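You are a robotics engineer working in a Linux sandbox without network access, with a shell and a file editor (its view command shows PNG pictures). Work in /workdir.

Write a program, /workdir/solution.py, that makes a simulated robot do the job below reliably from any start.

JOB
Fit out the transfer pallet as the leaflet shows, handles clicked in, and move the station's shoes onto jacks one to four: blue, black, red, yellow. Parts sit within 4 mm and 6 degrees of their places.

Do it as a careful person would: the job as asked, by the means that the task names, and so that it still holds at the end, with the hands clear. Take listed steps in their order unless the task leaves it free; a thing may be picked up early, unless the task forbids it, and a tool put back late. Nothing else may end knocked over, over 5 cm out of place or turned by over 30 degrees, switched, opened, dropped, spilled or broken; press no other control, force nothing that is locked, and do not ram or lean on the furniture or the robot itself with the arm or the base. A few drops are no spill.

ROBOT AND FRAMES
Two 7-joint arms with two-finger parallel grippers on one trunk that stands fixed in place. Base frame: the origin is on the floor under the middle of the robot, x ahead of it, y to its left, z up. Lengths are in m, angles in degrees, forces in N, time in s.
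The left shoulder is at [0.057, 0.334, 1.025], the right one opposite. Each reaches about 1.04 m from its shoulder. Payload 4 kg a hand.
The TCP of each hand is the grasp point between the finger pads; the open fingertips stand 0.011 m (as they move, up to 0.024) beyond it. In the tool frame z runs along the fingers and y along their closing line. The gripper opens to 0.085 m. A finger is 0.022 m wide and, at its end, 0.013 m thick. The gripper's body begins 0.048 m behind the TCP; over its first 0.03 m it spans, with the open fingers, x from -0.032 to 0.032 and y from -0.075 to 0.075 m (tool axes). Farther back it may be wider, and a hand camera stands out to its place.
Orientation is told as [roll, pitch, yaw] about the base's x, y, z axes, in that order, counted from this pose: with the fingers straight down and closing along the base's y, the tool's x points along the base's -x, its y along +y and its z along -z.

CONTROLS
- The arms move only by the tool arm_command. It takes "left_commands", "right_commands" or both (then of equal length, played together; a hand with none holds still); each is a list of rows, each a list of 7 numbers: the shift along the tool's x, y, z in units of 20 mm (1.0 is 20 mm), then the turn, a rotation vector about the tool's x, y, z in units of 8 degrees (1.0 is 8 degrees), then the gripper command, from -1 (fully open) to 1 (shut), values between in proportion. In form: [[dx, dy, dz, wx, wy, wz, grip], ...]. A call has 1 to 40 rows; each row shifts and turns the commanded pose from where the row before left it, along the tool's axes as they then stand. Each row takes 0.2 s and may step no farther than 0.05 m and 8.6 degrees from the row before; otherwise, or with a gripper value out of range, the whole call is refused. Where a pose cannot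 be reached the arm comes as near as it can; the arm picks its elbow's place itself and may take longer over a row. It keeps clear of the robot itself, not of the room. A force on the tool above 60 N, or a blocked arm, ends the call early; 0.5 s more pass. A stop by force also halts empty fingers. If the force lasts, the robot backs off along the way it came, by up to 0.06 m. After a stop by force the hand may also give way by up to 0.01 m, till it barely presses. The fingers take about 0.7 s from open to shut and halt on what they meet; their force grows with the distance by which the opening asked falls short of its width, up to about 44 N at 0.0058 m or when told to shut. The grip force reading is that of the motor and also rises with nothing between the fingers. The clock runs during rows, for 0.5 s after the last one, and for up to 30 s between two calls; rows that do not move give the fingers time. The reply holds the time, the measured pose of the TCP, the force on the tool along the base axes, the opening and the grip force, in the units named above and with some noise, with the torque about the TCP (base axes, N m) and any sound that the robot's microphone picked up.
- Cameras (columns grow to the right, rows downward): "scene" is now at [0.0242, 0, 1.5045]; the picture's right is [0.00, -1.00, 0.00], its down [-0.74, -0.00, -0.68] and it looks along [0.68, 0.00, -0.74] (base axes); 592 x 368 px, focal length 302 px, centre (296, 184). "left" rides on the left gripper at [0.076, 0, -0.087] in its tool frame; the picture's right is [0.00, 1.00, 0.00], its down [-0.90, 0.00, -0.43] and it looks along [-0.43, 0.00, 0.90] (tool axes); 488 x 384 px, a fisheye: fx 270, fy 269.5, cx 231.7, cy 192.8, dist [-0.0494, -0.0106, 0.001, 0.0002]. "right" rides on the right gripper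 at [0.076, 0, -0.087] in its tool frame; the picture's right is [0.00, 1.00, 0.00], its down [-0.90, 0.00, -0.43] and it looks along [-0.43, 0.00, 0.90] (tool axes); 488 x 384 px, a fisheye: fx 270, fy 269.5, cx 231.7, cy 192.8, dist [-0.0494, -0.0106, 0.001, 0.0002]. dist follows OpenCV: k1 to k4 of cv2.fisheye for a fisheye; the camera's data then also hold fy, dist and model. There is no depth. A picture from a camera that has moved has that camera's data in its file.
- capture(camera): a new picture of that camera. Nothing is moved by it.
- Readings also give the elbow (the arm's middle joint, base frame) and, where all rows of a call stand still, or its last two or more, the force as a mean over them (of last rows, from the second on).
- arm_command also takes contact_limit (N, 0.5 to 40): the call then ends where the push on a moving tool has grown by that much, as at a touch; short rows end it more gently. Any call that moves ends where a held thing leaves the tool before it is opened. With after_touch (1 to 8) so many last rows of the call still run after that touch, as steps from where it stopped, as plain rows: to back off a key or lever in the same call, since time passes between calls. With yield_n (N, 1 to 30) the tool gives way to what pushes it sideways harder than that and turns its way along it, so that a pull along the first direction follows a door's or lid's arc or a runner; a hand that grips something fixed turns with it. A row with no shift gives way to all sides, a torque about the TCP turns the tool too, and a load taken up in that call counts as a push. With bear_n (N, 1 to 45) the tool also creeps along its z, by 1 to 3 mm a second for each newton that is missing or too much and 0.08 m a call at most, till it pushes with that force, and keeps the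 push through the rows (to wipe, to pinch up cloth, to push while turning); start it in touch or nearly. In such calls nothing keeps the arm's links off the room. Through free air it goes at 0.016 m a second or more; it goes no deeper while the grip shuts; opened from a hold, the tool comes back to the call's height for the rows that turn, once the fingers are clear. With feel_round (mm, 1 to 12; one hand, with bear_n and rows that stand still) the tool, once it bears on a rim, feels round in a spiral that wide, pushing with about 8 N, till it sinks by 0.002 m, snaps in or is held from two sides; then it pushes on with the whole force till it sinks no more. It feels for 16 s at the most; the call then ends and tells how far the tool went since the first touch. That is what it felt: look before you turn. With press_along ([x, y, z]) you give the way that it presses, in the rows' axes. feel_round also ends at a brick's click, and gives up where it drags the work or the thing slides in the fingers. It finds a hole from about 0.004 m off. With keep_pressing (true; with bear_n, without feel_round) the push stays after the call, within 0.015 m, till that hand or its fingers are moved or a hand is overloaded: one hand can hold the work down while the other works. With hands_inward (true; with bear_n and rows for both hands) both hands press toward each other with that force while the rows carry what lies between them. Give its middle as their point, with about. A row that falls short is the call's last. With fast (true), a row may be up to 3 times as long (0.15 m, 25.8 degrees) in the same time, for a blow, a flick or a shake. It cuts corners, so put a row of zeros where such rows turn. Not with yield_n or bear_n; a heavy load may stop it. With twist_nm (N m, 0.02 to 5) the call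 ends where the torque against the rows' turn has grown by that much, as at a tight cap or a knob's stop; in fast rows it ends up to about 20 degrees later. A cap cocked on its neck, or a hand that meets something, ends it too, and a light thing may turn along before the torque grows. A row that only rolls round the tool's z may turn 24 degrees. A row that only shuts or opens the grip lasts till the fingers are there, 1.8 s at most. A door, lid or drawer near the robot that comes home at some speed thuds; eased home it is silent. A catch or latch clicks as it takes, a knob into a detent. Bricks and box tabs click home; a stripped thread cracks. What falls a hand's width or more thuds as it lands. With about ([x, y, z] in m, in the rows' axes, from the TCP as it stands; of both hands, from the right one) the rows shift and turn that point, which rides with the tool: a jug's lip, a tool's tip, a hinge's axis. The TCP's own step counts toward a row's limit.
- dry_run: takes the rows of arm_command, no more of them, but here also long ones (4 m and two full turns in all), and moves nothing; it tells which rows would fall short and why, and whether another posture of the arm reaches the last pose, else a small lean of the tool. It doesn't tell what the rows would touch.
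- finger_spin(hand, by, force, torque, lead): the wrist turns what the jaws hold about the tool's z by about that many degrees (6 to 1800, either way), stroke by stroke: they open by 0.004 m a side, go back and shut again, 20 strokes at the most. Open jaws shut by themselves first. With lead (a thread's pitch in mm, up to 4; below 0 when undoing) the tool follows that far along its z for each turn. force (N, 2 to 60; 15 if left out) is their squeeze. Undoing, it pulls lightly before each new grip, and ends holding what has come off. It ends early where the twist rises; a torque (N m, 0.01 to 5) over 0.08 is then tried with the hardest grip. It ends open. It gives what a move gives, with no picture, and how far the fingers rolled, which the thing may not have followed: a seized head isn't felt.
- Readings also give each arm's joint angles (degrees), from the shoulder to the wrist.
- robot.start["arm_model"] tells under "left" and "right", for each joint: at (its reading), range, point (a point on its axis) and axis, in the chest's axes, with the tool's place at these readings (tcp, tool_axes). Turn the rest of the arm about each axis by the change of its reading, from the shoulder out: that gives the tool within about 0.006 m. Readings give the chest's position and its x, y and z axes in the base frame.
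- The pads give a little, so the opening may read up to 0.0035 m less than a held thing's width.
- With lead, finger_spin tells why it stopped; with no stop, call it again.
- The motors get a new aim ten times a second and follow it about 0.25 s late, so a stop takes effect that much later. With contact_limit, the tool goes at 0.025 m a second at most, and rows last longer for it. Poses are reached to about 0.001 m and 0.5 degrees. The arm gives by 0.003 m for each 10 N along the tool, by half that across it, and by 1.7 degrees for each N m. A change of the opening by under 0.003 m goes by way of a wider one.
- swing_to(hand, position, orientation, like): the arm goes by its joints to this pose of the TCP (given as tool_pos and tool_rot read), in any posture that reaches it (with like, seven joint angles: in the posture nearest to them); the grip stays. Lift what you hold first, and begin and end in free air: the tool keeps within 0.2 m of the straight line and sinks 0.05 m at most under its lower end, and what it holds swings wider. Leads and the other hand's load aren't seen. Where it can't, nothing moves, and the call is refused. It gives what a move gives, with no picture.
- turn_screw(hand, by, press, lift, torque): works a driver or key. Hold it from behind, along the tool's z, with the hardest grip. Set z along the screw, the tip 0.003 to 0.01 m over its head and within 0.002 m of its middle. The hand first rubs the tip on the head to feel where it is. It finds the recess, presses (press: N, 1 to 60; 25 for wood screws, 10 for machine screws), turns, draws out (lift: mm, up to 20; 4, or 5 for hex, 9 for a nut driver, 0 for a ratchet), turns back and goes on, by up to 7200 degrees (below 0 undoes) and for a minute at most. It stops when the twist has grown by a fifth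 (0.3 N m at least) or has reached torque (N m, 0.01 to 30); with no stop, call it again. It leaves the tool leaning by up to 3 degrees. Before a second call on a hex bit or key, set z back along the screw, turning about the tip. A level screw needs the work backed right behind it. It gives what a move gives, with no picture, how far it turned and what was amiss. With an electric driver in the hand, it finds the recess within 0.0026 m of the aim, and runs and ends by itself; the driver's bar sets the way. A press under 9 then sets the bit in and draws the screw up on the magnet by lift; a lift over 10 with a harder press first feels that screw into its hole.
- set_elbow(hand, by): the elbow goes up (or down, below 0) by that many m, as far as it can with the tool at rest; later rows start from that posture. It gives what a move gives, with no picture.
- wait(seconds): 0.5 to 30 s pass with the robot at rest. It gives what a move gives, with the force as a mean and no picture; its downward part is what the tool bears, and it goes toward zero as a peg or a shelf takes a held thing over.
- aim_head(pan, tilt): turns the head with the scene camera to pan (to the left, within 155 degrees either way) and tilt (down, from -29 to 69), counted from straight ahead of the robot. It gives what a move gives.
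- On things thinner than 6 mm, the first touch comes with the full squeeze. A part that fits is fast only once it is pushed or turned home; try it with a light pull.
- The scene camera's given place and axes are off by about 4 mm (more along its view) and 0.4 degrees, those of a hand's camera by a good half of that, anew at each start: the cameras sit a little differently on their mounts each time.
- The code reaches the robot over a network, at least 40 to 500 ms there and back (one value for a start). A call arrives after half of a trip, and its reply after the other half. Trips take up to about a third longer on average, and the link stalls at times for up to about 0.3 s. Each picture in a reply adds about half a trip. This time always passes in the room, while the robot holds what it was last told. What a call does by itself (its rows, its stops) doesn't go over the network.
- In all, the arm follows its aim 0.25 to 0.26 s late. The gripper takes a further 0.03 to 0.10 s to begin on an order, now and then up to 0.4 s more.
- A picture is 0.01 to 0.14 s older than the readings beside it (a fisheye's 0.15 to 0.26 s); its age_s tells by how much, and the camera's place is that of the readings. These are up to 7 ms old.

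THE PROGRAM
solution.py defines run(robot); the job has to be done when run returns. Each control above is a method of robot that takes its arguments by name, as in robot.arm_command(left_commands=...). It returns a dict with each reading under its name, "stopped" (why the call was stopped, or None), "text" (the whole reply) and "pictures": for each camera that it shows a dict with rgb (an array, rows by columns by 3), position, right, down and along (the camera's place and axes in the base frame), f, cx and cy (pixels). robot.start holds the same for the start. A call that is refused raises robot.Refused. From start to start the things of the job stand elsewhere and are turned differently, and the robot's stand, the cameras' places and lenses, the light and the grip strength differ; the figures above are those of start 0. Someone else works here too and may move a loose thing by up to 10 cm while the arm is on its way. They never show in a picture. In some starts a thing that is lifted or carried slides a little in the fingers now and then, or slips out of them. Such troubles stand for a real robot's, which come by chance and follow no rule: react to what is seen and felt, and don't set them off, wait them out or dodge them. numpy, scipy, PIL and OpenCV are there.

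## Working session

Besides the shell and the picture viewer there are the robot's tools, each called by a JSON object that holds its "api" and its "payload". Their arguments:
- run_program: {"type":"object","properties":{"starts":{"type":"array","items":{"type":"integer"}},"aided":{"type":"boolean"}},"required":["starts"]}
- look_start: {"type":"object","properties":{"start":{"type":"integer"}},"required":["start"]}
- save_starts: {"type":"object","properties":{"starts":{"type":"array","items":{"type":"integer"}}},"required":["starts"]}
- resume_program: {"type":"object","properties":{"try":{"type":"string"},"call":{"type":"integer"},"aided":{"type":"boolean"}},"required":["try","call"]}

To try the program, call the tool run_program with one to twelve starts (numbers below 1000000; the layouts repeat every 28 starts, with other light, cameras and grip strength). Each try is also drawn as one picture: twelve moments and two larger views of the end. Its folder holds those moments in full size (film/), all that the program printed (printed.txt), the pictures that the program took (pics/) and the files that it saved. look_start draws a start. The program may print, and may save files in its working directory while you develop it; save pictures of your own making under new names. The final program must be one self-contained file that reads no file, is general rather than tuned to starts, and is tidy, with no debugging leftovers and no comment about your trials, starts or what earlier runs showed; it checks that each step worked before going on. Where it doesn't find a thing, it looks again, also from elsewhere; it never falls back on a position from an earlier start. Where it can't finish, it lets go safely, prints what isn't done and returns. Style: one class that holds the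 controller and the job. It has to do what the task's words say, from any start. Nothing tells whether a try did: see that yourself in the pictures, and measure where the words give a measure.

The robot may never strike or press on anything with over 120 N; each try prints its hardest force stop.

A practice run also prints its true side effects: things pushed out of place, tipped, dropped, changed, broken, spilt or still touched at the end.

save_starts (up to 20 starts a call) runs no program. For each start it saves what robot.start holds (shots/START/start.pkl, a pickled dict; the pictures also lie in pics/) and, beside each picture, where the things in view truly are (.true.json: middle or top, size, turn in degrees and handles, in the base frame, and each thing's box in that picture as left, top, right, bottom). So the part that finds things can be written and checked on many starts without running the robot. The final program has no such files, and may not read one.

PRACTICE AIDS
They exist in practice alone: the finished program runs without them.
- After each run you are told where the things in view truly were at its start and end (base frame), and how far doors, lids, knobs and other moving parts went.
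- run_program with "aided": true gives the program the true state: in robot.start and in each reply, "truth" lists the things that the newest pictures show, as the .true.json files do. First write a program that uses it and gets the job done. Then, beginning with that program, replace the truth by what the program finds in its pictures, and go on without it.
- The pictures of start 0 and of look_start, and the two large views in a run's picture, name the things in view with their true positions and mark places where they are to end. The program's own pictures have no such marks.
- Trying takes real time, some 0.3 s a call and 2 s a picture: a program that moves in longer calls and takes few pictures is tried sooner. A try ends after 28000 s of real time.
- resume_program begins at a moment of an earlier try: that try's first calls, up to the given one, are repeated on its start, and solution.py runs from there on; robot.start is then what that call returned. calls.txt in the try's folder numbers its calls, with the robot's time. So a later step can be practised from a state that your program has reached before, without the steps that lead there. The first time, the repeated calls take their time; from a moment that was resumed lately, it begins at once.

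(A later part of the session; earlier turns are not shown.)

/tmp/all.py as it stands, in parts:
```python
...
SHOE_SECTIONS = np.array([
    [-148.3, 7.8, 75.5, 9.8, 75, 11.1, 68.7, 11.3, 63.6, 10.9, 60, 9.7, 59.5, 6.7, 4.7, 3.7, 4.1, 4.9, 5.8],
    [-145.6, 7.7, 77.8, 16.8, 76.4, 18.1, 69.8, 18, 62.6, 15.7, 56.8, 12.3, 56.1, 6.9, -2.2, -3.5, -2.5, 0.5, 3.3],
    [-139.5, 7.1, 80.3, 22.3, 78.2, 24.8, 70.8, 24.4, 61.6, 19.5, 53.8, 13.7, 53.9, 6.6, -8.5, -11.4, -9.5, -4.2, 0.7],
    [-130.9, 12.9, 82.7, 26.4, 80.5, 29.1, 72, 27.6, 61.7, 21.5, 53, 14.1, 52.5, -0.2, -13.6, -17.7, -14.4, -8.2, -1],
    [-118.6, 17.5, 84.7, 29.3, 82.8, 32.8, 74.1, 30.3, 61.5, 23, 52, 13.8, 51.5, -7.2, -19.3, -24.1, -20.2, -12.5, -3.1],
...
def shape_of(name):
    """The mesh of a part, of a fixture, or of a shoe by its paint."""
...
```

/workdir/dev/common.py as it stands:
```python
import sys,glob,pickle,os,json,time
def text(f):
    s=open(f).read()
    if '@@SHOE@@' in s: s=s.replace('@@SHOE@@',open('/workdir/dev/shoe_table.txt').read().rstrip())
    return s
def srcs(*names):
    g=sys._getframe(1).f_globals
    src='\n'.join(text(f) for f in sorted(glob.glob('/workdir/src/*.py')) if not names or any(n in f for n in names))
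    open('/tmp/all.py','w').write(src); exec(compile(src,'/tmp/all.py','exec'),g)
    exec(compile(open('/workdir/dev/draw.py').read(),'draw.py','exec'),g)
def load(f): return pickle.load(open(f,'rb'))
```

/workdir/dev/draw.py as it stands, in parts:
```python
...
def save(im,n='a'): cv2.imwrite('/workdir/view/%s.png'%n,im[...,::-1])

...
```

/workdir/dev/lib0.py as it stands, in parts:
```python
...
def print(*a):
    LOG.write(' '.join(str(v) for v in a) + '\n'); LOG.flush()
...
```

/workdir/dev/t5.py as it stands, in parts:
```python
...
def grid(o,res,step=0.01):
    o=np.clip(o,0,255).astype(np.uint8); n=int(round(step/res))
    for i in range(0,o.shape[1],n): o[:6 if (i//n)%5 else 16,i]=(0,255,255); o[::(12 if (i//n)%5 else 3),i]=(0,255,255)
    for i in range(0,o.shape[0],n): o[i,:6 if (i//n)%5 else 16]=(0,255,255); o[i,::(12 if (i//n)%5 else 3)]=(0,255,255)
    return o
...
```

View /workdir/view/a.png

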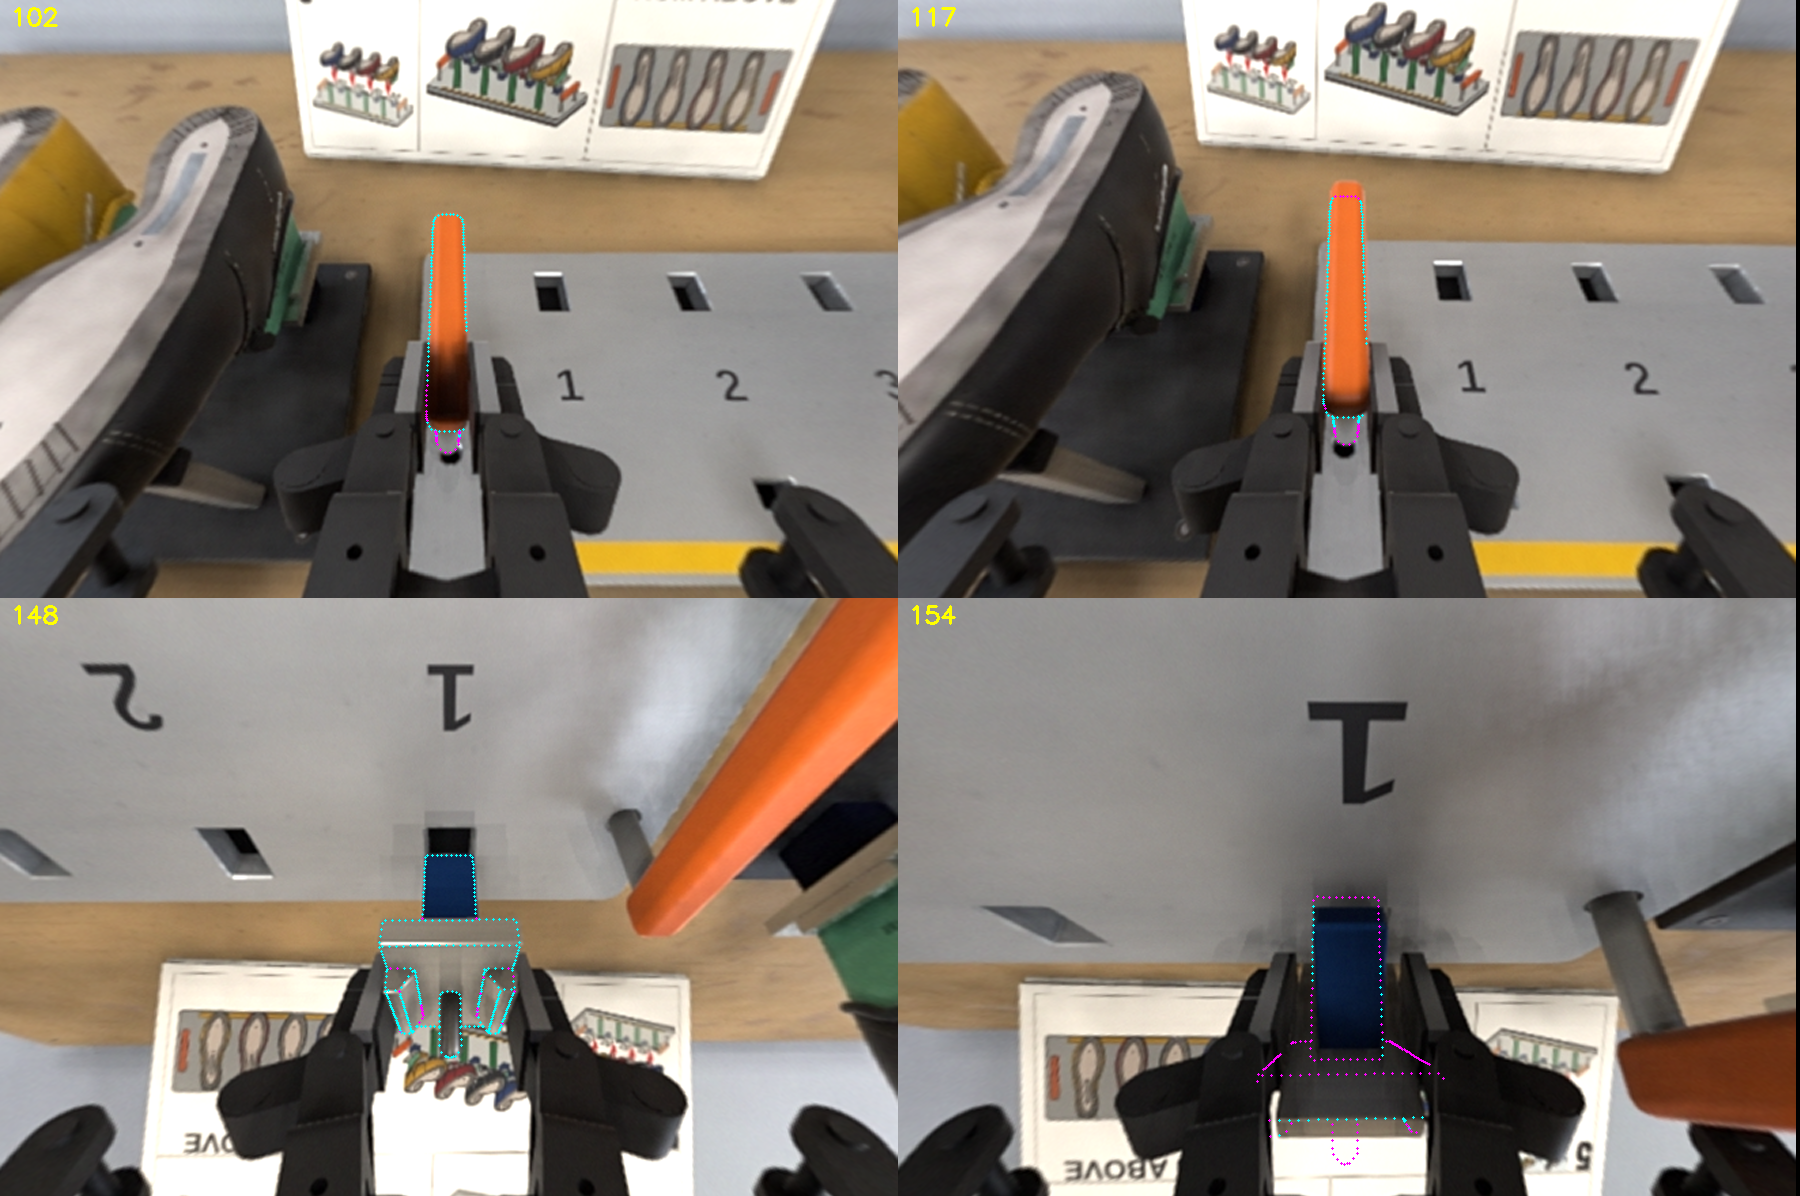

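```bash
cd /workdir; for s in 8 9; do echo == $s; grep -v "^    refit\|^    track\|sight_load\|STOP\|deliver" runs/016_start$s/log.txt | sed 's/arm_command ! the .* tool went since the first touch:/feel/; s/ stopped in row.*//' | cut -c1-170 | sed -n '21,200p' | head -105; done
```

```text
== 8
#54 t105 fetch handle [593 -380 744][90 0 0] cost 0.5 right at [-5 0 36] z [-0.3 0 -1] y [0 1 0] w 14 o 40 tilt 15 az -90 str 0.4
  #70 t159 set_down cost 0.0 pallet [759 -442 750][180 0 0] tilt 15 az -1 str 0.0
      #75 arm_command ! heard: snap
    #75 insert -> True [-0.7 -1.3 0.4][0 -0.1 -0.3] (4s)
#79 t175 fetch black [818 53 785][0 0 0] cost 3.4 left at [-3 -1 57] z [0.5 0 -0.9] y [0 -1 0] w 44 o 68 tilt 30 az 0 str 0.1
  #95 t217 set_down cost 3.2 station [818 229 786][0 0 0] tilt 30 az 0 str 0.0
    #105 insert -> True [-0.3 1.4 1.3][0 0.2 -0.1] (6s)
#109 t242 fetch handle [592 -255 744][90 0 0] cost 2.1 left at [17 0 45] z [-0.5 0 -0.9] y [0 1 0] w 14 o 32 tilt 30 az -90 str 0.2
  #124 t264 set_down cost 0.3 pallet [760 -48 750][180 0 0] tilt 30 az 0 str 0.1
      #131 arm_command ! heard: snap
    #131 insert -> True [0.7 -0.1 1.1][-0.1 -0.3 0] (7s)
#135 t282 fetch post [539 43 740][-111 0 0] cost 0.3 right at [-5 0 30] z [-0.3 0 -1] y [0 1 0] w 35 o 60 tilt 15 az 69 str 0.1
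  #151 t315 set_down cost 0.2 pallet [818 -290 751][180 0 0] tilt 15 az -0 str 0.2
    #157 insert -> True [0.9 0.4 0.4][0.2 -0.1 -0.4] (6s)
#161 t334 fetch post [538 -51 740][-106 0 0] cost 0.5 right at [-3 0 37] z [-0.3 0 -1] y [0 1 0] w 35 o 60 tilt 15 az 74 str 0.2
  #175 t357 set_down cost 0.4 pallet [816 -378 751][180 0 0] tilt 15 az 0 str 0.1
    #180 insert -> True [0.9 0.6 2.1][-0.2 0 0.1] (5s)
#184 t373 fetch post [639 423 740][158 0 0] cost 4.2 left at [2 0 49] z [-0.7 0 -0.7] y [0 1 0] w 35 o 60 tilt 45 az -22 str 2.1
  #200 t407 set_down cost 1.0 pallet [817 -113 750][180 0 0] tilt 45 az -0 str 0.4
    #206 insert -> True [0.8 0.3 0.5][0.1 -0.2 0.1] (7s)
#210 t427 fetch post [658 315 740][-126 0 0] cost 9.4 left at [0 5 27] z [0 0.3 -1] y [1 0 0] w 67 o 85 tilt 15 az -36 str 0.1
      #223 arm_command !
    #223 t452 lose post [658 314 770][-126 0 0]
  SETBACK the post has left the left hand
#223 t452 search post
#238 search -> | [668 307 750][61 12 -67] (28s)
#238 t474 fetch post [668 307 750][61 12 -67] cost 12.8 left at [0 -1 21] z [0 0.5 -0.9] y [1 0 0] w 67 o 85 tilt 39 az -44 str 0.5
  #252 t513 set_down cost 9.6 None [640 420 740][45 0 0] tilt 30 az 134 str 1.4
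    #257 insert -> True [0.7 -1.1 1.7][-0.1 0.2 -0.3] 
#261 t529 fetch post [640 420 740][45 0 0] cost 4.9 right at [-2 0 49] z [0.7 0 -0.7] y [0 -1 0] w 35 o 60 tilt 45 az 45 str 1.0
  #277 t562 set_down cost 2.7 pallet [817 -201 750][0 0 0] tilt 45 az 0 str 2.5
    #283 insert -> True [0.4 0.2 0.7][-0.2 -0.2 0] (7s)
#287 t582 fetch rest [636 97 740][-98 0 0] cost 0.5 right at [-5 0 75] z [-0.3 0 -1] y [0 1 0] w 30 o 56 tilt 15 az 82 str 0.2
  #302 t604 set_down cost 0.1 pallet [701 -113 750][180 0 0] tilt 15 az -1 str 0.0
    #307 insert -> True [0.2 0.7 0.7][0.4 -0.2 0.2] (4s)
#311 t619 fetch rest [654 -2 740][-84 0 0] cost 0.5 right at [-5 0 75] z [-0.3 0 -1] y [0 1 0] w 30 o 56 tilt 15 az 96 str 0.3
  #325 t640 set_down cost 0.0 pallet [701 -202 750][180 0 0] tilt 15 az -0 str 0.0
    #330 insert -> True [-0.2 -0.5 -0.5][-0.2 0 0.1] (4s)
#334 t656 fetch rest [639 -71 740][14 0 0] cost 0.2 right at [0 0 74] z [0 0 -1] y [0 -1 0] w 30 o 56 tilt 0 az -10 str 0.0
  #348 t674 set_down cost 0.0 pallet [701 -290 750][0 0 0] tilt 0 az 7 str 0.0
      #349 arm_command !
    #349 t677 lose rest [671 -183 869][6 -1 -1]
  SETBACK the rest has left the right hand
#349 t677 search rest
#364 search -> | [649 -109 740][-169 0 0] (25s)
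#364 t698 fetch rest [649 -109 740][-169 0 0] cost 0.2 right at [0 0 74] z [0 0 -1] y [0 1 0] w 30 o 56 tilt 0 az 81 str 0.0
  #379 t724 set_down cost 0.0 pallet [701 -290 750][180 0 0] tilt 0 az -4 str 0.0
      #386 feel [0.0004, -0.0002, -0.0119] /
    #386 insert -> True [2.9 0.7 -1.3][-0.2 -0.2 -0.1] (8s)
#390 t742 fetch rest [636 -252 740][-16 0 0] cost 0.2 right at [0 0 74] z [0 0 -1] y [0 -1 0] w 30 o 56 tilt 0 az -0 str 0.0
  #404 t761 set_down cost 0.0 pallet [701 -378 751][0 0 0] tilt 0 az -77 str 0.0
    #410 insert -> True [-1.3 -2.5 -2.6][-0.5 0.1 0.2] (7s)
#414 t778 fetch blue [560 282 766][78 -31 0] cost 2.3 right at [1 -1 50] z [0.5 0 -0.9] y [0 -1 0] w 44 o 68 tilt 61 az 79 str 1.7
  #429 t800 set_down cost 0.1 pallet [819 -113 799][0 0 0] tilt 29 az -0 str 0.0
    #436 insert -> True [0.9 1.9 1.7][0.1 0 0] (7s)
#440 t820 fetch black [817 229 787][0 0 0] cost 4.6 left at [-3 -1 57] z [0.5 0 -0.9] y [0 -1 0] w 44 o 68 tilt 30 az 0 str 0.0
  #456 t851 set_down cost 4.4 station [817 53 787][0 0 0] tilt 30 az 1 str 0.1
    #463 insert -> True [2.5 -0.9 -0.3][-0.4 0 0] (7s)
#467 t874 fetch black [818 53 787][0 0 0] cost 1.3 right at [-3 -1 57] z [0.5 0 -0.9] y [0 -1 0] w 44 o 68 tilt 30 az -0 str 0.9
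  #483 t903 set_down cost 0.1 pallet [816 -201 800][0 0 0] tilt 23 az 9 str 0.0
      #493 feel [0.0007, 0.004, -0.019] /
    #495 insert -> True [1.5 3.4 1.1][-0.2 0.8 0] (18s)
#499 t931 fetch red [858 379 753][-14 5 -78] cost 8.9 left at [-93 12 67] z [0.3 1 0] y [0 0 -1] w 39 o 64 tilt 15 az 35 str 0.0
  #515 t962 hand_over cost 6.6 at [-7 0 63] z [0.3 0.2 -0.9] y [0.1 -1 -0.2] w 45 o 71
      #516 arm_command !
    #516 t973 lose red [792 290 914][83 29 -116]
  SETBACK the red has left the left hand
#516 t973 search red
#531 search -> | [785 359 803][102 6 -113] (28s)
#531 t992 fetch red [785 359 803][102 6 -113] cost inf 
    #531 t992 lose red [785 359 803][102 6 -113]
  SETBACK no grip gets the red on its way
#531 t992 search red
#545 search -> | [785 360 802][102 7 -113] (23s)
#545 t1030 fetch red [785 360 802][102 7 -113] cost inf 
    #545 t1030 lose red [785 360 802][102 7 -113]
  SETBACK no grip gets the red on its way
#545 t1030 search red
#559 search -> | [785 360 802][103 7 -113] (19s)
#559 t1058 fetch red [785 360 802][103 7 -113] cost inf 
    #559 t1058 lose red [785 360 802][103 7 -113]
  SETBACK no grip gets the red on its way
#559 t1058 search red
#573 search -> | [785 360 801][103 6 -113] (21s)
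#573 t1086 fetch red [785 360 801][103 6 -113] cost inf 
    #573 t1086 lose red [785 360 801][103 6 -113]
  SETBACK no grip gets the red on its way
#573 t1086 search red
#587 search -> | [785 359 802][102 7 -113] (18s)
#587 t1116 fetch red [785 359 802][102 7 -113] cost inf 
    #587 t1116 lose red [785 359 802][102 7 -113]
  SETBACK no grip gets the red on its way
#587 t1116 search red
#601 search -> | [785 360 801][103 7 -112] (21s)
#601 t1146 fetch red [785 360 801][103 7 -112] cost inf 
    #601 t1146 lose red [785 360 801][103 7 -112]
  SETBACK no grip gets the red on its way
#601 t1146 search red
#615 search -> | [785 359 802][102 7 -114] (20s)
#615 t1174 fetch red [785 359 802][102 7 -114] cost inf 
    #615 t1174 lose red [785 359 802][102 7 -114]
  SETBACK no grip gets the red on its way
#615 t1174 search red
#629 search -> | [784 359 803][103 7 -113] (20s)
#629 t1203 fetch red [784 359 803][103 7 -113] cost inf 
== 9
#54 t104 fetch handle [593 -331 744][90 0 0] cost 0.5 right at [5 0 36] z [0.3 0 -1] y [0 -1 0] w 14 o 40 tilt 15 az 90 str 0.5
  #70 t160 set_down cost 0.0 pallet [760 -392 750][0 0 0] tilt 12 az 0 str 0.0
    #84 insert -> False [1 -0.8 3][-0.4 -0.3 -0.2] (17s)
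    #97 insert -> False [2.4 0.4 1.6][-0.2 -0.6 -0.1] (13s)
      #104 feel [0.0011, 0.0011, -0.015] / heard: snap /
    #104 insert -> True [2.6 1.5 0.9][0.7 -1.4 -0.5] (7s)
#108 t223 fetch rest [712 44 740][-93 0 0] cost 4.4 right at [-13 0 79] z [-0.7 0 -0.7] y [0 -1 0] w 30 o 56 tilt 45 az 87 str 0.3
  #123 t265 set_down cost 3.7 None [630 -460 740][90 0 0] tilt 41 az -90 str 0.1
    #128 insert -> True [-1.2 -0.1 1.1][0 0.3 -0.3] 
#132 t297 fetch handle [593 -205 744][-90 0 0] cost 5.1 right at [-9 0 41] z [0.7 0 -0.7] y [0 1 0] w 14 o 40 tilt 45 az -90 str 0.1
  #147 t319 hand_over cost 10.1 at [20 0 51] z [-0.7 0 -0.7] y [0 -1 0] w 14 o 40
  #168 t360 hand_over cost 8.4 at [-9 0 41] z [0.7 0 -0.7] y [0 1 0] w 14 o 40
  SETBACK the handle has shifted
  #177 t379 hand_over cost 8.7 at [-9 0 41] z [0.7 0 -0.7] y [0 -1 0] w 14 o 40
  SETBACK the handle has shifted
  #186 t400 hand_over cost 11.1 at [-20 0 51] z [0.7 0 -0.7] y [0 1 0] w 14 o 40
  #207 t439 set_down cost 4.0 pallet [759 1 750][0 0 0] tilt 45 az 1 str 0.8
      #215 feel [-0.0075, -0.0013, -0.0172] /
    #215 insert -> False [2.5 1.6 12.9][1.8 -8.6 0.6] (10s)
      #225 feel [-0.0051, -0.0008, -0.0127] /
    #225 insert -> False [-0.5 -1.2 11][0.4 -3.8 -0.6] (9s)
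  SETBACK the handle has slid in the fingers
  #231 t485 hand_over cost 9.2 at [-9 0 48] z [-0.9 0 -0.5] y [0 1 0] w 14 o 40
  #253 t529 set_down cost 6.9 pallet [759 1 750][-180 0 0] tilt 59 az 0 str 1.8
      #260 arm_command ! heard: snap
    #260 insert -> True [-1.1 -0.1 -1.7][0 -1.1 0.1] (8s)
#264 t550 fetch post [653 470 740][152 0 0] cost 2.2 left at [-2 0 44] z [-0.5 0 -0.9] y [0 1 0] w 35 o 60 tilt 30 az -28 str 0.4
  #279 t573 set_down cost 1.3 pallet [819 -63 749][180 0 0] tilt 30 az 0 str 1.0
      #286 feel [-0.0027, 0.0021, 0.0] /
    #286 insert -> True [0.8 0.5 -0.1][-1.6 -3.2 -0.1] (15s)
#290 t599 fetch post [557 449 740][-68 0 0] cost 2.5 left at [2 0 45] z [0.7 0 -0.7] y [0 1 0] w 35 o 60 tilt 45 az -68 str 0.1
  #305 t621 set_down cost 1.7 pallet [818 -151 750][0 0 0] tilt 45 az -0 str 1.4
    #311 insert -> True [0.8 0.1 -1][0.1 -0.2 -0.1] (5s)
#315 t644 fetch post [531 337 740][-101 0 0] cost 0.7 right at [-9 0 31] z [-0.5 0 -0.9] y [0 1 0] w 35 o 60 tilt 30 az 79 str 0.2
  #331 t675 set_down cost 0.4 pallet [818 -239 750][180 0 0] tilt 30 az 0 str 0.3
      #341 feel [-0.0014, -0.0009, -0.0121] /
    #341 insert -> True [-0.6 -0.8 0.2][0.1 -0.5 0] (9s)
#345 t700 fetch post [550 123 740][-30 0 0] cost 0.7 right at [3 0 37] z [0.3 0 -1] y [0 -1 0] w 35 o 60 tilt 15 az -30 str 0.3
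  #360 t722 set_down cost 0.3 pallet [817 -328 750][0 0 0] tilt 15 az 1 str 0.1
    #365 insert -> True [-0.4 -0.9 -0.1][-0.1 -0.1 0.2] (5s)
#369 t738 fetch rest [630 78 740][-56 0 0] cost 0.4 right at [0 5 67] z [0 0.3 -1] y [1 0 0] w 12 o 40 tilt 15 az 34 str 0.0
  #384 t760 set_down cost 0.4 pallet [701 -63 750][0 0 0] tilt 15 az 91 str 0.4
    #390 insert -> True [0.4 -0.2 -0.4][0.8 -0.1 0.2] (7s)
#394 t777 fetch rest [522 29 740][-140 0 0] cost 0.3 right at [-5 0 75] z [-0.3 0 -1] y [0 1 0] w 30 o 56 tilt 15 az 40 str 0.0
  #409 t798 set_down cost 0.0 pallet [701 -151 750][180 0 0] tilt 15 az 1 str 0.0
    #414 insert -> True [-0.5 -0.8 -0.9][0.3 -0.3 0] (5s)
#418 t813 fetch rest [546 -389 740][155 0 0] cost 0.2 right at [0 0 74] z [0 0 -1] y [0 1 0] w 30 o 56 tilt 0 az -52 str 0.0
  #432 t833 set_down cost 0.0 pallet [702 -240 750][-180 0 0] tilt 0 az -136 str 0.0
      #439 feel [-0.0002, -0.0016, -0.0129] /
    #439 insert -> True [0.2 -1 -0.2][0.5 -0.1 0.3] (8s)
#443 t852 fetch rest [630 -460 740][90 0 0] cost 0.3 right at [0 0 66] z [0 0 -1] y [-1 0 0] w 12 o 40 tilt 0 az 180 str 0.0
  #458 t872 set_down cost 0.3 pallet [703 -327 750][180 0 0] tilt 0 az 179 str 0.3
    #463 insert -> True [0.9 -0.9 -0.9][-0.2 -0.1 -0.4] (5s)
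#467 t887 fetch blue [818 279 784][0 0 0] cost 1.7 left at [1 -4 51] z [0.5 -0.2 -0.8] y [-0.1 -1 0.2] w 48 o 76 tilt 33 az -26 str 0.0
  #483 t916 set_down cost 5.1 station [817 279 785][0 0 0] tilt 15 az -31 str 0.3
      #490 feel [-0.0003, -0.0062, -0.0127] /
    #498 insert -> True [5.1 -8.9 7.9][-3.4 -3.8 -0.1] (21s)
    #502 t954 lose blue [817 279 785][0 0 0]
#502 t954 search blue
#517 search -> | [821 262 794][3 -2 -21] (33s)
#517 t976 fetch blue [821 262 794][3 -2 -21] cost 2.0 left at [1 -4 51] z [0.5 -0.2 -0.8] y [-0.1 -1 0.2] w 48 o 76 tilt 47 az -43 str 0.2
  #532 t1012 set_down cost 0.4 pallet [819 -63 800][0 0 0] tilt 32 az -25 str 0.4
  SETBACK the blue has slid in the fingers
  #535 t1018 set_down cost 4.8 station [817 279 785][0 0 0] tilt 20 az -25 str 0.0
      #545 feel [-0.0006, -0.0066, -0.0131] /
    #553 insert -> False [2.9 -10.9 9.5][-2.2 -4 -0.1] (22s)
      #557 arm_command ! left hand out of reach, approached as far as the arm can: row 3 (row 3: joint 4 at its end (1 is at the shoulder); short by 0.003 m and 3.0 degre
      #560 arm_command ! left hand out of reach, approached as far as the arm can: row 1 (row 1: joint 4 at its end (1 is at the shoulder); short by 0.002 m and 3.0 degre
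      #563 arm_command ! left hand out of reach, approached as far as the arm can: row 1 (row 1: joint 4 at its end (1 is at the shoulder); short by 0.002 m and 3.0 degre
      #567 arm_command ! left hand out of reach, approached as far as the arm can: row 1 (row 1: joint 4 at its end (1 is at the shoulder); short by 0.0 m and 0.0 degrees
    #569 insert -> False [-2.4 -1.8 20.6][-0.8 -4.2 -0.2] (17s)
      #573 arm_command ! left hand out of reach, approached as far as the arm can: row 1 (row 1: joint 4 at its end (1 is at the shoulder); short by 0.007 m and 3.0 degre
      #576 arm_command ! left hand out of reach, approached as far as the arm can: row 1 (row 1: joint 4 at its end (1 is at the shoulder); short by 0.005 m and 2.0 degre
      #579 arm_command ! left hand out of reach, approached as far as the arm can: row 1 (row 1: joint 4 at its end (1 is at the shoulder); short by 0.005 m and 2.0 degre
      #580 arm_command ! left hand out of reach, approached as far as the arm can: row 1 (row 1: joint 4 at its end (1 is at the shoulder); short by 0.004 m and 1.0 degre
      #583 arm_command ! left hand out of reach, approached as far as the arm can: row 1 (row 1: joint 4 at its end (1 is at the shoulder); short by 0.0 m and 0.0 degrees
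    #585 insert -> False [3.4 0.4 19.7][0.8 -9.5 -1] (14s)
      #589 arm_command ! left hand out of reach, approached as far as the arm can: row 1 (row 1: joint 4 at its end (1 is at the shoulder); short by 0.005 m and 4.0 degre
      #592 arm_command ! left hand out of reach, approached as far as the arm can: row 1 (row 1: joint 4 at its end (1 is at the shoulder); short by 0.004 m and 3.0 degre
      #595 arm_command ! left hand out of reach, approached as far as the arm can: row 1 (row 1: joint 4 at its end (1 is at the shoulder); short by 0.005 m and 3.0 degre
      #596 arm_command ! left hand out of reach, approached as far as the arm can: row 1 (row 1: joint 4 at its end (1 is at the shoulder); short by 0.004 m and 2.0 degre
      #599 arm_command ! left hand out of reach, approached as far as the arm can: row 1 (row 1: joint 4 at its end (1 is at the shoulder); short by 0.0 m and 0.0 degrees
    #601 insert -> False [-6.9 -2.4 18.8][0 -9.3 0.2] (21s)
  SETBACK the blue does not go into its place
  #602 t1160 set_down cost 7.4 None [631 521 745][94 -3 -19] tilt 20 az -6 str 0.4
    #607 insert -> True [-0.5 -0.4 2.1][0.2 0.1 -0.2] 
    #611 t1182 lose blue [631 521 745][94 -3 -19]
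#611 t1182 search blue
    #611 t1182 unwind left [18.6, 73.9, 100.9, 101.2, -92.4, 97.1, -12.1]
    #613 unwind -> [-30.9, 26.5, -8.3, 92.4, -8.9, 43.9, -65.4] (3s)
#628 search -> | [659 487 751][66 6 -79] (28s)
#628 t1208 fetch blue [659 487 751][66 6 -79] cost 9.4 left at [-98 0 68] z [0.7 0.7 0] y [0 0 1] w 36 o 64 tilt 40 az 79 str 0.1
  #643 t1243 hand_over cost 5.1 at [1 -1 50] z [0.5 0 -0.9] y [0 -1 0] w 44 o 70
  SETBACK the blue is not where it was
  #652 t1269 hand_over cost 6.9 at [-7 -2 64] z [0.5 -0.2 -0.8] y [-0.1 -1 0.2] w 46 o 72
  SETBACK the blue is not where it was
  #662 t1295 hand_over cost 7.9 at [-29 1 54] z [0.3 0.2 -0.9] y [0.1 -1 -0.2] w 44 o 70
  SETBACK the blue has shifted
  #672 t1321 set_down cost 10.4 station [817 368 786][0 0 0] tilt 92 az 56 str 1.0
      #680 feel [-0.0053, -0.0039, -0.0005]
    #682 insert -> False [-3.5 23.3 13.2][-4.1 0.5 14] (21s)
  SETBACK the blue has slid in the fingers
  #688 t1372 hand_over cost 12.5 at [-34 -3 67] z [0.5 0 -0.9] y [0 -1 0] w 44 o 70
  SETBACK the blue is not where it was
  #697 t1399 hand_over cost 11.4 at [-3 3 49] z [0.3 0.2 -0.9] y [0.1 -1 -0.2] w 46 o 72
```

```bash
cd /workdir; for s in 19; do echo == $s; grep -v "^    refit\|^    track\|sight_load\|STOP\|deliver\|insert -> True\|^#[0-9]* t[0-9]* search" runs/016_start$s/log.txt | sed 's/arm_command ! the .* tool went since the first touch:/feel/; s/ stopped in row.*//' | cut -c1-150 | sed -n '21,400p' | awk '/fetch red/{f=1} f' | head -70; done; grep -n "left the" -B4 -A6 runs/016_start19/log.txt | cut -c1-170 | head -14
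```

```text
== 19
#423 t824 fetch red [692 395 750][132 -6 0] cost 7.7 left at [-24 0 11] z [-1 0 -0.3] y [0 1 0] w 28 o 56 tilt 69 az -48 str 1.4
  #439 t856 hand_over cost 5.0 at [-7 -1 63] z [0.5 0 -0.9] y [0 -1 0] w 44 o 70
    #440 t865 lose red [659 71 910][79 -44 7]
  SETBACK the red has left the left hand
      #441 arm_command !
    #441 t866 unwind left [-15.6, 67.0, -37.8, 61.7, -36.7, 68.1, 103.5]
    #443 unwind -> [-0.9, 58.7, -1.9, 61.5, -66.1, 84.5, 112.2] 
#459 search -> | [613 -4 769][-37 12 -88] (34s)
#459 t896 fetch red [613 -4 769][-37 12 -88] cost 7.3 left at [-91 11 67] z [0.5 0.9 0] y [0 0 -1] w 39 o 64 tilt 18 az -32 str 0.5
  #475 t940 hand_over cost 4.5 at [-3 -1 49] z [0.3 0 -1] y [0 -1 0] w 44 o 70
  #496 t988 set_down cost 0.2 pallet [818 -339 799][0 0 0] tilt 15 az -0 str 0.2
      #509 feel [0.006, 0.0011, -0.019] /
      #513 arm_command ! right hand out of reach, approached as far as the arm can: row 7 (row 7: joint 4 at its end (1 is at the shoulder); short by 
#515 t1031 fetch yellow [817 92 785][0 0 0] cost 1.9 right at [1 2 50] z [0.5 0.2 -0.8] y [0.1 -1 -0.2] w 46 o 72 tilt 33 az 27 str 0.5
  #529 t1053 set_down cost 0.2 pallet [817 -427 799][0 0 0] tilt 33 az 25 str 0.1
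#540 t1074 check 
    #553 t1094 lose post [818 -339 751][0 0 0]
#567 search -> post|  (40s)
#596 search -> post|  (68s)
#610 search -> post|  (46s)
    #610 t1235 unwind right [39.8, 74.0, 86.5, 43.1, -54.4, 70.4, -115.4]
    #612 unwind -> [29.0, 59.8, 38.2, 31.6, -3.6, 72.1, -130.9] (8s)
    #640 t1296 lose post [818 -251 751][180 0 0]
#640 search -> post post|  (67s)
#654 search -> post post|  (42s)
#682 search -> post post|  (49s)
    #696 t1434 lose post [818 -427 751][180 0 0]
#696 search -> post post post|  (33s)
#724 search -> post post post|  (57s)
#738 search -> | [963 -161 740][133 0 -33] (38s)
#738 t1542 fetch post [963 -161 740][133 0 -33] cost inf 
    #738 t1542 lose post [963 -161 740][133 0 -33]
  SETBACK no grip gets the post on its way
    #752 t1586 lose post [1045 -349 757][129 36 -16]
    #752 t1586 lose post [1009 -245 748][95 9 -40]
#752 search -> post post| [730 226 743][15 0 53] (34s)
    #767 t1627 lose post [730 226 743][15 0 53]
#767 search -> post post|  (29s)
    #795 t1675 lose post [791 567 752][-12 -6 62]
#795 search -> post post post|  (47s)
#810 search -> | [917 498 752][-39 -17 33] (31s)
#810 t1717 fetch post [917 498 752][-39 -17 33] cost 13.2 left at [0 0 29] z [0 0 -1] y [0 -1 0] w 35 o 60 tilt 36 az 26 str 0.0
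    #814 t1743 lose post [985 504 749][-25 -12 29]
    #814 t1743 lose post [808 579 749][-10 -5 64]
  SETBACK something near the post has moved
    #819 t1754 unwind left [29.4, 66.9, 79.3, 71.9, -72.6, 46.3, -84.4]
    #821 unwind -> [0.9, 44.8, 5.2, 67.2, 29.5, 34.2, -145.7] (3s)
    #832 t1782 lose post [917 498 752][-39 -17 33]
#832 search -> post post post|  (48s)
#846 search -> post post post|  (40s)
    #846 t1833 unwind left [-52.3, 77.1, -81.1, 47.1, 38.6, 61.6, 104.6]
    #848 unwind -> [-36.9, 57.9, -11.7, 44.7, -37.0, 66.3, 133.6] (8s)
#876 search -> post post post|  (79s)
#890 search -> post post post|  (59s)
#918 search -> post post post|  (79s)
#946 search -> post post post|  (66s)
#960 search -> post| [972 -339 786][74 6 -84] (47s)
#974 search -> post|  (44s)
    #1002 t2249 lose post [972 -339 786][74 6 -84]
#1002 search -> post post|  (68s)
#1016 search -> post post|  (52s)
#1044 search -> post post|  (77s)
#1059 search -> post post|  (55s)
    #1074 t2463 unwind left [73.2, 36.8, 76.8, 98.8, -42.0, 55.7, 13.8]
    #1076 unwind -> [17.1, 21.0, -12.2, 97.0, 18.8, 45.9, -38.6] 
#1089 search -> post post|  (73s)
#1103 search -> post post|  (53s)
#1131 search -> post post|  (65s)
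#1131 t2605 fetch post [981 -346 769][-111 -12 37] cost inf 
    #1131 t2605 lose post [981 -346 769][-111 -12 37]
41-    track rest pic 96 m0.85 l0.95 c0.8 tool [-0.2 0 0.2][0 -0.2 0.1] 
42-    #96 sight_load -> hold vs grip [-0.5 -0.2 0.9][-0.1 0.5 0.3] T[-0.2 -0.2 -0.1] y-120 t0 
43-#96 t233 deliver rest
44-  #96 t233 set_down cost 4.0 None [640 320 741][0 0 0] tilt 15 az 0 str 0.0
45:      #97 arm_command ! stopped in row 12 (left hand): the held thing left the tool; the commanded pose is now the measured one
46-    #97 t255 lose rest [636 157 822][-13 0 0]
47:  SETBACK the rest has left the left hand
48-#97 t255 search rest
49-#112 search -> | [635 9 741][157 0 0] (23s)
50-#112 t275 fetch handle [592 -305 745][90 0 0] cost 5.2 left at [6 0 44] z [-0.9 0 -0.5] y [0 1 0] w 14 o 40 tilt 60 az -90 str 1.0
51-    track handle pic 116 m0.93 l0.96 c0.8 base [0.7 1.2 0][0 0 0.2] T[-0.2 1.6 1] y0 t0
52-    track handle pic 120 m0.93 l0.90 c0.8 base [0.3 0.5 0][0 0 0.1] T[0.1 2.1 1] y0 t0
53-    track handle pic 124 m0.85 l0.84 c0.8 base [-0.1 -0.7 0][0 0 0] T[0 1.4 0] y0 t0
--
```

```bash
cd /workdir; awk '/#541 t1075 deliver/,/#559 t1128/' runs/016_start2/log.txt | cut -c1-170;  awk '/#628 t1208/,/#672 t1321/' runs/016_start9/log.txt | cut -c1-170; awk '/#467 t887/,/#502 t954/' runs/016_start9/log.txt | cut -c1-170
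```

```text
#541 t1075 deliver red
  #541 t1075 hand_over cost 6.4 at [-7 -1 63] z [0.3 0 -1] y [0 -1 0] w 44 o 70
    track red pic 544 m0.69 l0.77 c0.5 tool [3.4 -0.3 -4][6.2 -18.2 -0.2] 
    #544 sight_load -> hold vs grip [3.1 -4.7 -19.4][10.2 -37.6 1] T[-0.1 21.7 17] y14 t47 
    track red pic 549 m0.37 l0.58 c0.8 base [-8.2 -18.1 1.1][3.7 -5.2 23.9] T[-8.4 3.6 18.1] y14 t47
  SETBACK the red is not where it was
#550 t1101 deliver red
  #550 t1101 hand_over cost 13.2 at [-7 -1 63] z [0.3 0 -1] y [0 -1 0] w 44 o 70
    track red pic 554 m0.78 l0.96 c0.4 tool [1.3 -0.2 3][1.3 -3 0.5] 
    #554 sight_load -> hold vs grip [3.1 -4.7 -19.4][10.2 -37.6 1] T[-4.7 21.1 17.5] y27 t48 
    track red pic 558 m0.38 l0.60 c0.8 base [-6.7 -21.1 1.5][2.3 -2.9 24.8] T[-10.4 0 19] y27 t48
  SETBACK the red is not where it was
#559 t1128 deliver red
#628 t1208 fetch blue [659 487 751][66 6 -79] cost 9.4 left at [-98 0 68] z [0.7 0.7 0] y [0 0 1] w 36 o 64 tilt 40 az 79 str 0.1
    track blue pic 632 m0.50 l0.52 c0.6 base [0.4 -1.6 0.1][0.2 0.6 0.5] T[0.7 -2 0.2] y-113 t79
    track blue pic 636 m0.43 l0.56 c0.3 base [2 5.6 -3.1][-2.7 -1.7 -1.9] T[2.8 3.6 -2.9] y-113 t79
    track blue pic 640 m0.55 l0.75 c0.3 base [1.8 5.2 -2.1][-3.4 -1.1 -1.7] T[5.5 7.8 -5] y-114 t79
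    track blue pic 643 m0.57 l0.78 c0.3 tool [-0.1 0 0.2][-0.1 -0.1 0.1] 
    #643 sight_load -> hold vs grip [-4.1 -0.1 4.6][3.4 1.9 0.2] T[5.8 8 -5] y-114 t79 
#643 t1243 deliver blue
  #643 t1243 hand_over cost 5.1 at [1 -1 50] z [0.5 0 -0.9] y [0 -1 0] w 44 o 70
    track blue pic 646 m0.63 l0.86 c0.5 tool [-4.3 -2.8 9.7][4.2 -10.8 0.3] 
    #646 sight_load -> hold vs grip [-8.4 -2.9 14.2][7.5 -8.9 0.9] T[-5.7 -1.3 -20.7] y8 t62 
    track blue pic 651 m0.43 l0.65 c0.7 base [-26.4 5.5 -1.3][-1.6 -3.6 0.3] T[-32 4.1 -22] y8 t62
  SETBACK the blue is not where it was
#652 t1269 deliver blue
  #652 t1269 hand_over cost 6.9 at [-7 -2 64] z [0.5 -0.2 -0.8] y [-0.1 -1 0.2] w 46 o 72
    track blue pic 656 m0.64 l0.89 c0.5 tool [-0.4 0.5 -1.2][-2.4 -2.5 1.2] 
    #656 sight_load -> hold vs grip [-8.8 -2.5 13][5.2 -11.2 2.5] T[-3.4 -4.7 -19.4] y27 t58 
    track blue pic 661 m0.44 l0.65 c0.8 base [-19.4 10.6 8.1][4.5 -2.4 5.7] T[-22.8 5.9 -11.3] y27 t58
  SETBACK the blue is not where it was
#662 t1295 deliver blue
  #662 t1295 hand_over cost 7.9 at [-29 1 54] z [0.3 0.2 -0.9] y [0.1 -1 -0.2] w 44 o 70
    track blue pic 666 m0.64 l0.90 c0.5 tool [1.3 0.8 -3.6][-3 -0.7 1.3] 
    #666 sight_load -> hold vs grip [-7.5 -1.6 9.4][2.4 -11.8 4.1] T[-3.3 -7.3 -14.5] y51 t49 
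    track blue pic 671 m0.50 l0.58 c0.8 base [4.4 7 8.2][-7.8 -6.6 7.5] T[1 0.7 -5.3] y51 t48
  SETBACK the blue has shifted
#672 t1321 deliver blue
#467 t887 fetch blue [818 279 784][0 0 0] cost 1.7 left at [1 -4 51] z [0.5 -0.2 -0.8] y [-0.1 -1 0.2] w 48 o 76 tilt 33 az -26 str 0.0
    track blue pic 472 m0.81 l0.91 c0.8 base [0.4 0 0][0 0 0.1] T[0.9 0 -0.6] y180 t0
    track blue pic 476 m0.67 l0.65 c0.4 base [0.9 -0.3 0][0 0 -0.2] T[1.8 -0.3 -0.6] y180 t0
    track blue pic 480 m0.64 l0.65 c0.4 base [-0.7 2.7 0][0 0 -1.9] T[1.1 -0.6 -0.6] y178 t1
    track blue pic 483 m0.59 l0.55 c0.4 tool [-0.1 2.5 15.8][-4.8 16.8 -3] 
    #483 sight_load -> hold vs grip [-1.5 -0.1 15.3][-5.4 16.7 -1.1] T[2.8 0.7 -0.8] y-178 t17 
#483 t916 deliver blue
  #483 t916 set_down cost 5.1 station [817 279 785][0 0 0] tilt 15 az -31 str 0.3
    track blue pic 486 m0.56 l0.52 c0.4 tool [0.4 0.4 1.4][-0.7 1.7 -0.2] 
    #486 sight_load -> hold vs grip [-1.5 -0.1 15.3][-5.4 16.7 -1.1] T[1.9 0.7 -1.6] y180 t3 
    refit station True [-0.5 -0.3 0.3][0 0 -0.1]
      #488 left n22 STOP [811.9 279.5 873.5] F[0.3 -0.1 -1.5] w46.6 4
      #489 left n21 STOP [812.1 279.5 873.5] F[-1.1 0.3 -1.5] w46.6 8
      #490 arm_command ! the left tool went since the first touch: [-0.0003, -0.0062, -0.0127] / stopped in row 1 (left hand): it sank and bears again, or is held from tw
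      #490 left n1 STOP [810.6 272.9 859.3] F[-0.9 0 -0.9] w46.1 
      #492 left n11 STOP [811 272.9 859.5] F[0 -0.7 -0.8] w46.1 7
      #494 left n15 STOP [811.9 273.2 861.1] F[-1.2 0.1 -0.4] w46.1 11
    track blue pic 496 m0.58 l0.57 c0.4 tool [1 -0.8 5.9][-2.6 6.6 1.3] 
    #496 sight_load -> hold vs grip [-0.5 -0.9 21.2][-8.3 23.1 0.1] T[1.5 2.4 -0.1] y179 t7 
    #498 insert -> True [5.1 -8.9 7.9][-3.4 -3.8 -0.1] (21s)
    #502 t954 lose blue [817 279 785][0 0 0]
```

```bash
cd /workdir/dev; cat > t31.py <<'E'
from replay import *
import matplotlib; matplotlib.use('Agg'); import matplotlib.pyplot as plt
s=shape_of('red'); C=s.corners[:-12]*1000
v=np.linalg.det(C)/6; print('vol cm3',v.sum()/1000,'centroid',(C.sum(1)/4*v[:,None]).sum(0)/v.sum())
f,a=plt.subplots(2,1,figsize=(11,10))
for t in C: a[0].plot(t[[0,1,2,0],0],t[[0,1,2,0],2],'k',lw=.3); a[1].plot(t[[0,1,2,0],0],t[[0,1,2,0],1],'k',lw=.3)
for x in a: x.set_aspect('equal'); x.grid(); x.set_xticks(range(-160,41,10))
plt.tight_layout(); plt.savefig('/workdir/view/b.png',dpi=90)
print(SHOE_SECTIONS)
E
python3 t31.py; cat x1.py; head -c 600 ../runs/016_start9/calls.txt
```

```text
def experiment(j):
    global VERBOSE
    VERBOSE = True
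    part = [p for p in j.parts if p.hand][0]; hand = part.hand
    plan = j.plan(part, part.errand[0]); target = plan.target
    hover = UP * (target.depth + 0.015)
    j.travel(hand, shifted(target.frame, hover) @ inverse(part.hold))
    seat = j.line_up(part, target, hover)
    for off in ((3, 0), (0, 3), (-3, 0), (0, -3), (2.5, 2.5), (0, 0), (-4, 1)):
        log('OFFSET', off)
        ok = j.lower(part, shifted(seat, np.r_[off, 0] * MM), target.depth)
        if not ok:
            t0, T = j.robot.t, time.time()
            down = (-UP @ j.aim[hand][:3, :3]).tolist()
            j.send(hand, np.array([j.aim[hand]] * 2), bear_n=10, feel_round=5, press_along=down)
            j.set_aim(hand, j.measured(hand))
            log('felt', delta(seat, part.frame), 'sim %.1f real %.1f' % (j.robot.t - t0, time.time() - T), j.reply['stopped'])
        j.pause()
        log('force', j.force(hand), j.reply[hand + '_wrist_torque'], j.reply[hand + '_grasp_force'])
        j.sight_load(part)
        j.glide(hand, shifted(j.aim[hand], UP * (hover[2] - j.height_over(part, seat))), stride=0.005)
        j.sight_load(part)
    log('left', j.reply['left_joint angles'], j.reply['left_elbow'])
    t0 = j.robot.t
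    j.take(j.robot.set_elbow(hand='left', by=0.3))
    log('left', j.reply['left_joint angles'], j.reply['left_elbow'], j.robot.t - t0, show(j.measured('left')))
    for goal, like in ((pose((0.5, 0.6, 1.0), pointing(25, 30)), [-30, 25, 0, 100, 0, 40, 0]), (pose((0.6, 0.3, 0.98), pointing(20, 0, 120)), [0, 30, 0, 90, 0, 50, 120]),
                       (pose((0.6, 0.1, 0.98), pointing(20, 0, -120)), [20, 30, 0, 90, 0, 50, -120])):
        t0 = j.robot.t
        try:
            j.take(j.robot.swing_to(hand='left', position=goal[:3, 3].tolist(), orientation=Rotation.from_matrix(goal[:3, :3] @ np.diag([-1.0, 1, -1])).as_euler('xyz', degrees=True).tolist(), like=like))
        except j.robot.Refused as e:
            log('refused', e)
        log('left', j.reply['left_joint angles'], j.reply['left_elbow'], j.robot.t - t0, delta(goal, j.measured('left')), np.array(posture('left', goal)))
        j.take(j.robot.set_elbow(hand='left', by=0.3))
        log('left', j.reply['left_joint angles'], j.reply['left_elbow'], j.robot.t - t0, delta(goal, j.measured('left')))
1 8.6 s arm_command
2 15.4 s arm_command
3 16.6 s wait
4 16.7 s capture
5 19.2 s arm_command
6 20.4 s wait
7 20.5 s capture
8 23.1 s arm_command
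9 24.3 s wait
10 24.4 s capture
11 27.7 s arm_command
12 28.8 s wait
13 28.9 s capture
14 31.5 s arm_command
15 32.6 s wait
16 32.8 s capture
17 36.9 s arm_command
18 39.1 s arm_command
19 40.3 s wait
20 40.4 s capture
21 42.7 s arm_command
22 43.9 s wait
23 44.0 s capture
24 47.6 s arm_command
25 48.7 s wait
26 48.9 s capture
27 51.1 s arm_command
28 52.2 s wait
29 52.3 s capture
30 65.1 s arm_command
31 66.2 s wait
32 66.3 s capture
33 69.8 s arm_coTraceback (most recent call last):
  File "/workdir/dev/t31.py", line 2, in <module>
    import matplotlib; matplotlib.use('Agg'); import matplotlib.pyplot as plt
    ^^^^^^^^^^^^^^^^^
ModuleNotFoundError: No module named 'matplotlib'
```

```bash
cd /workdir/dev; cat > t31.py <<'E'
from replay import *
s=shape_of('red'); C=s.corners[:-12]*1000
v=np.linalg.det(C)/6; print('vol cm3',v.sum()/1000,'centroid',(C.sum(1)/4*v[:,None]).sum(0)/v.sum())
im=np.full((900,1100,3),255,np.uint8)
for x in range(-160,41,10):
    cv2.line(im,((x+170)*5,0),((x+170)*5,900),(200,200,255),1); cv2.putText(im,str(x),((x+170)*5-15,15),0,0.4,(0,0,255),1)
for z in range(0,100,10):
    cv2.line(im,(0,520-z*5),(1100,520-z*5),(200,200,255),1); cv2.putText(im,str(z),(0,520-z*5),0,0.4,(0,0,255),1)
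for t in C:
    cv2.polylines(im,[np.c_[(t[:,0]+170)*5,520-t[:,2]*5].astype(np.int32)],True,(0,0,0),1)
    cv2.polylines(im,[np.c_[(t[:,0]+170)*5,720-t[:,1]*5].astype(np.int32)],True,(0,0,0),1)
save(im,'b')
E
python3 t31.py
```

```text
vol cm3 377.3600446666667 centroid [-48.96   0.6   54.63]
```

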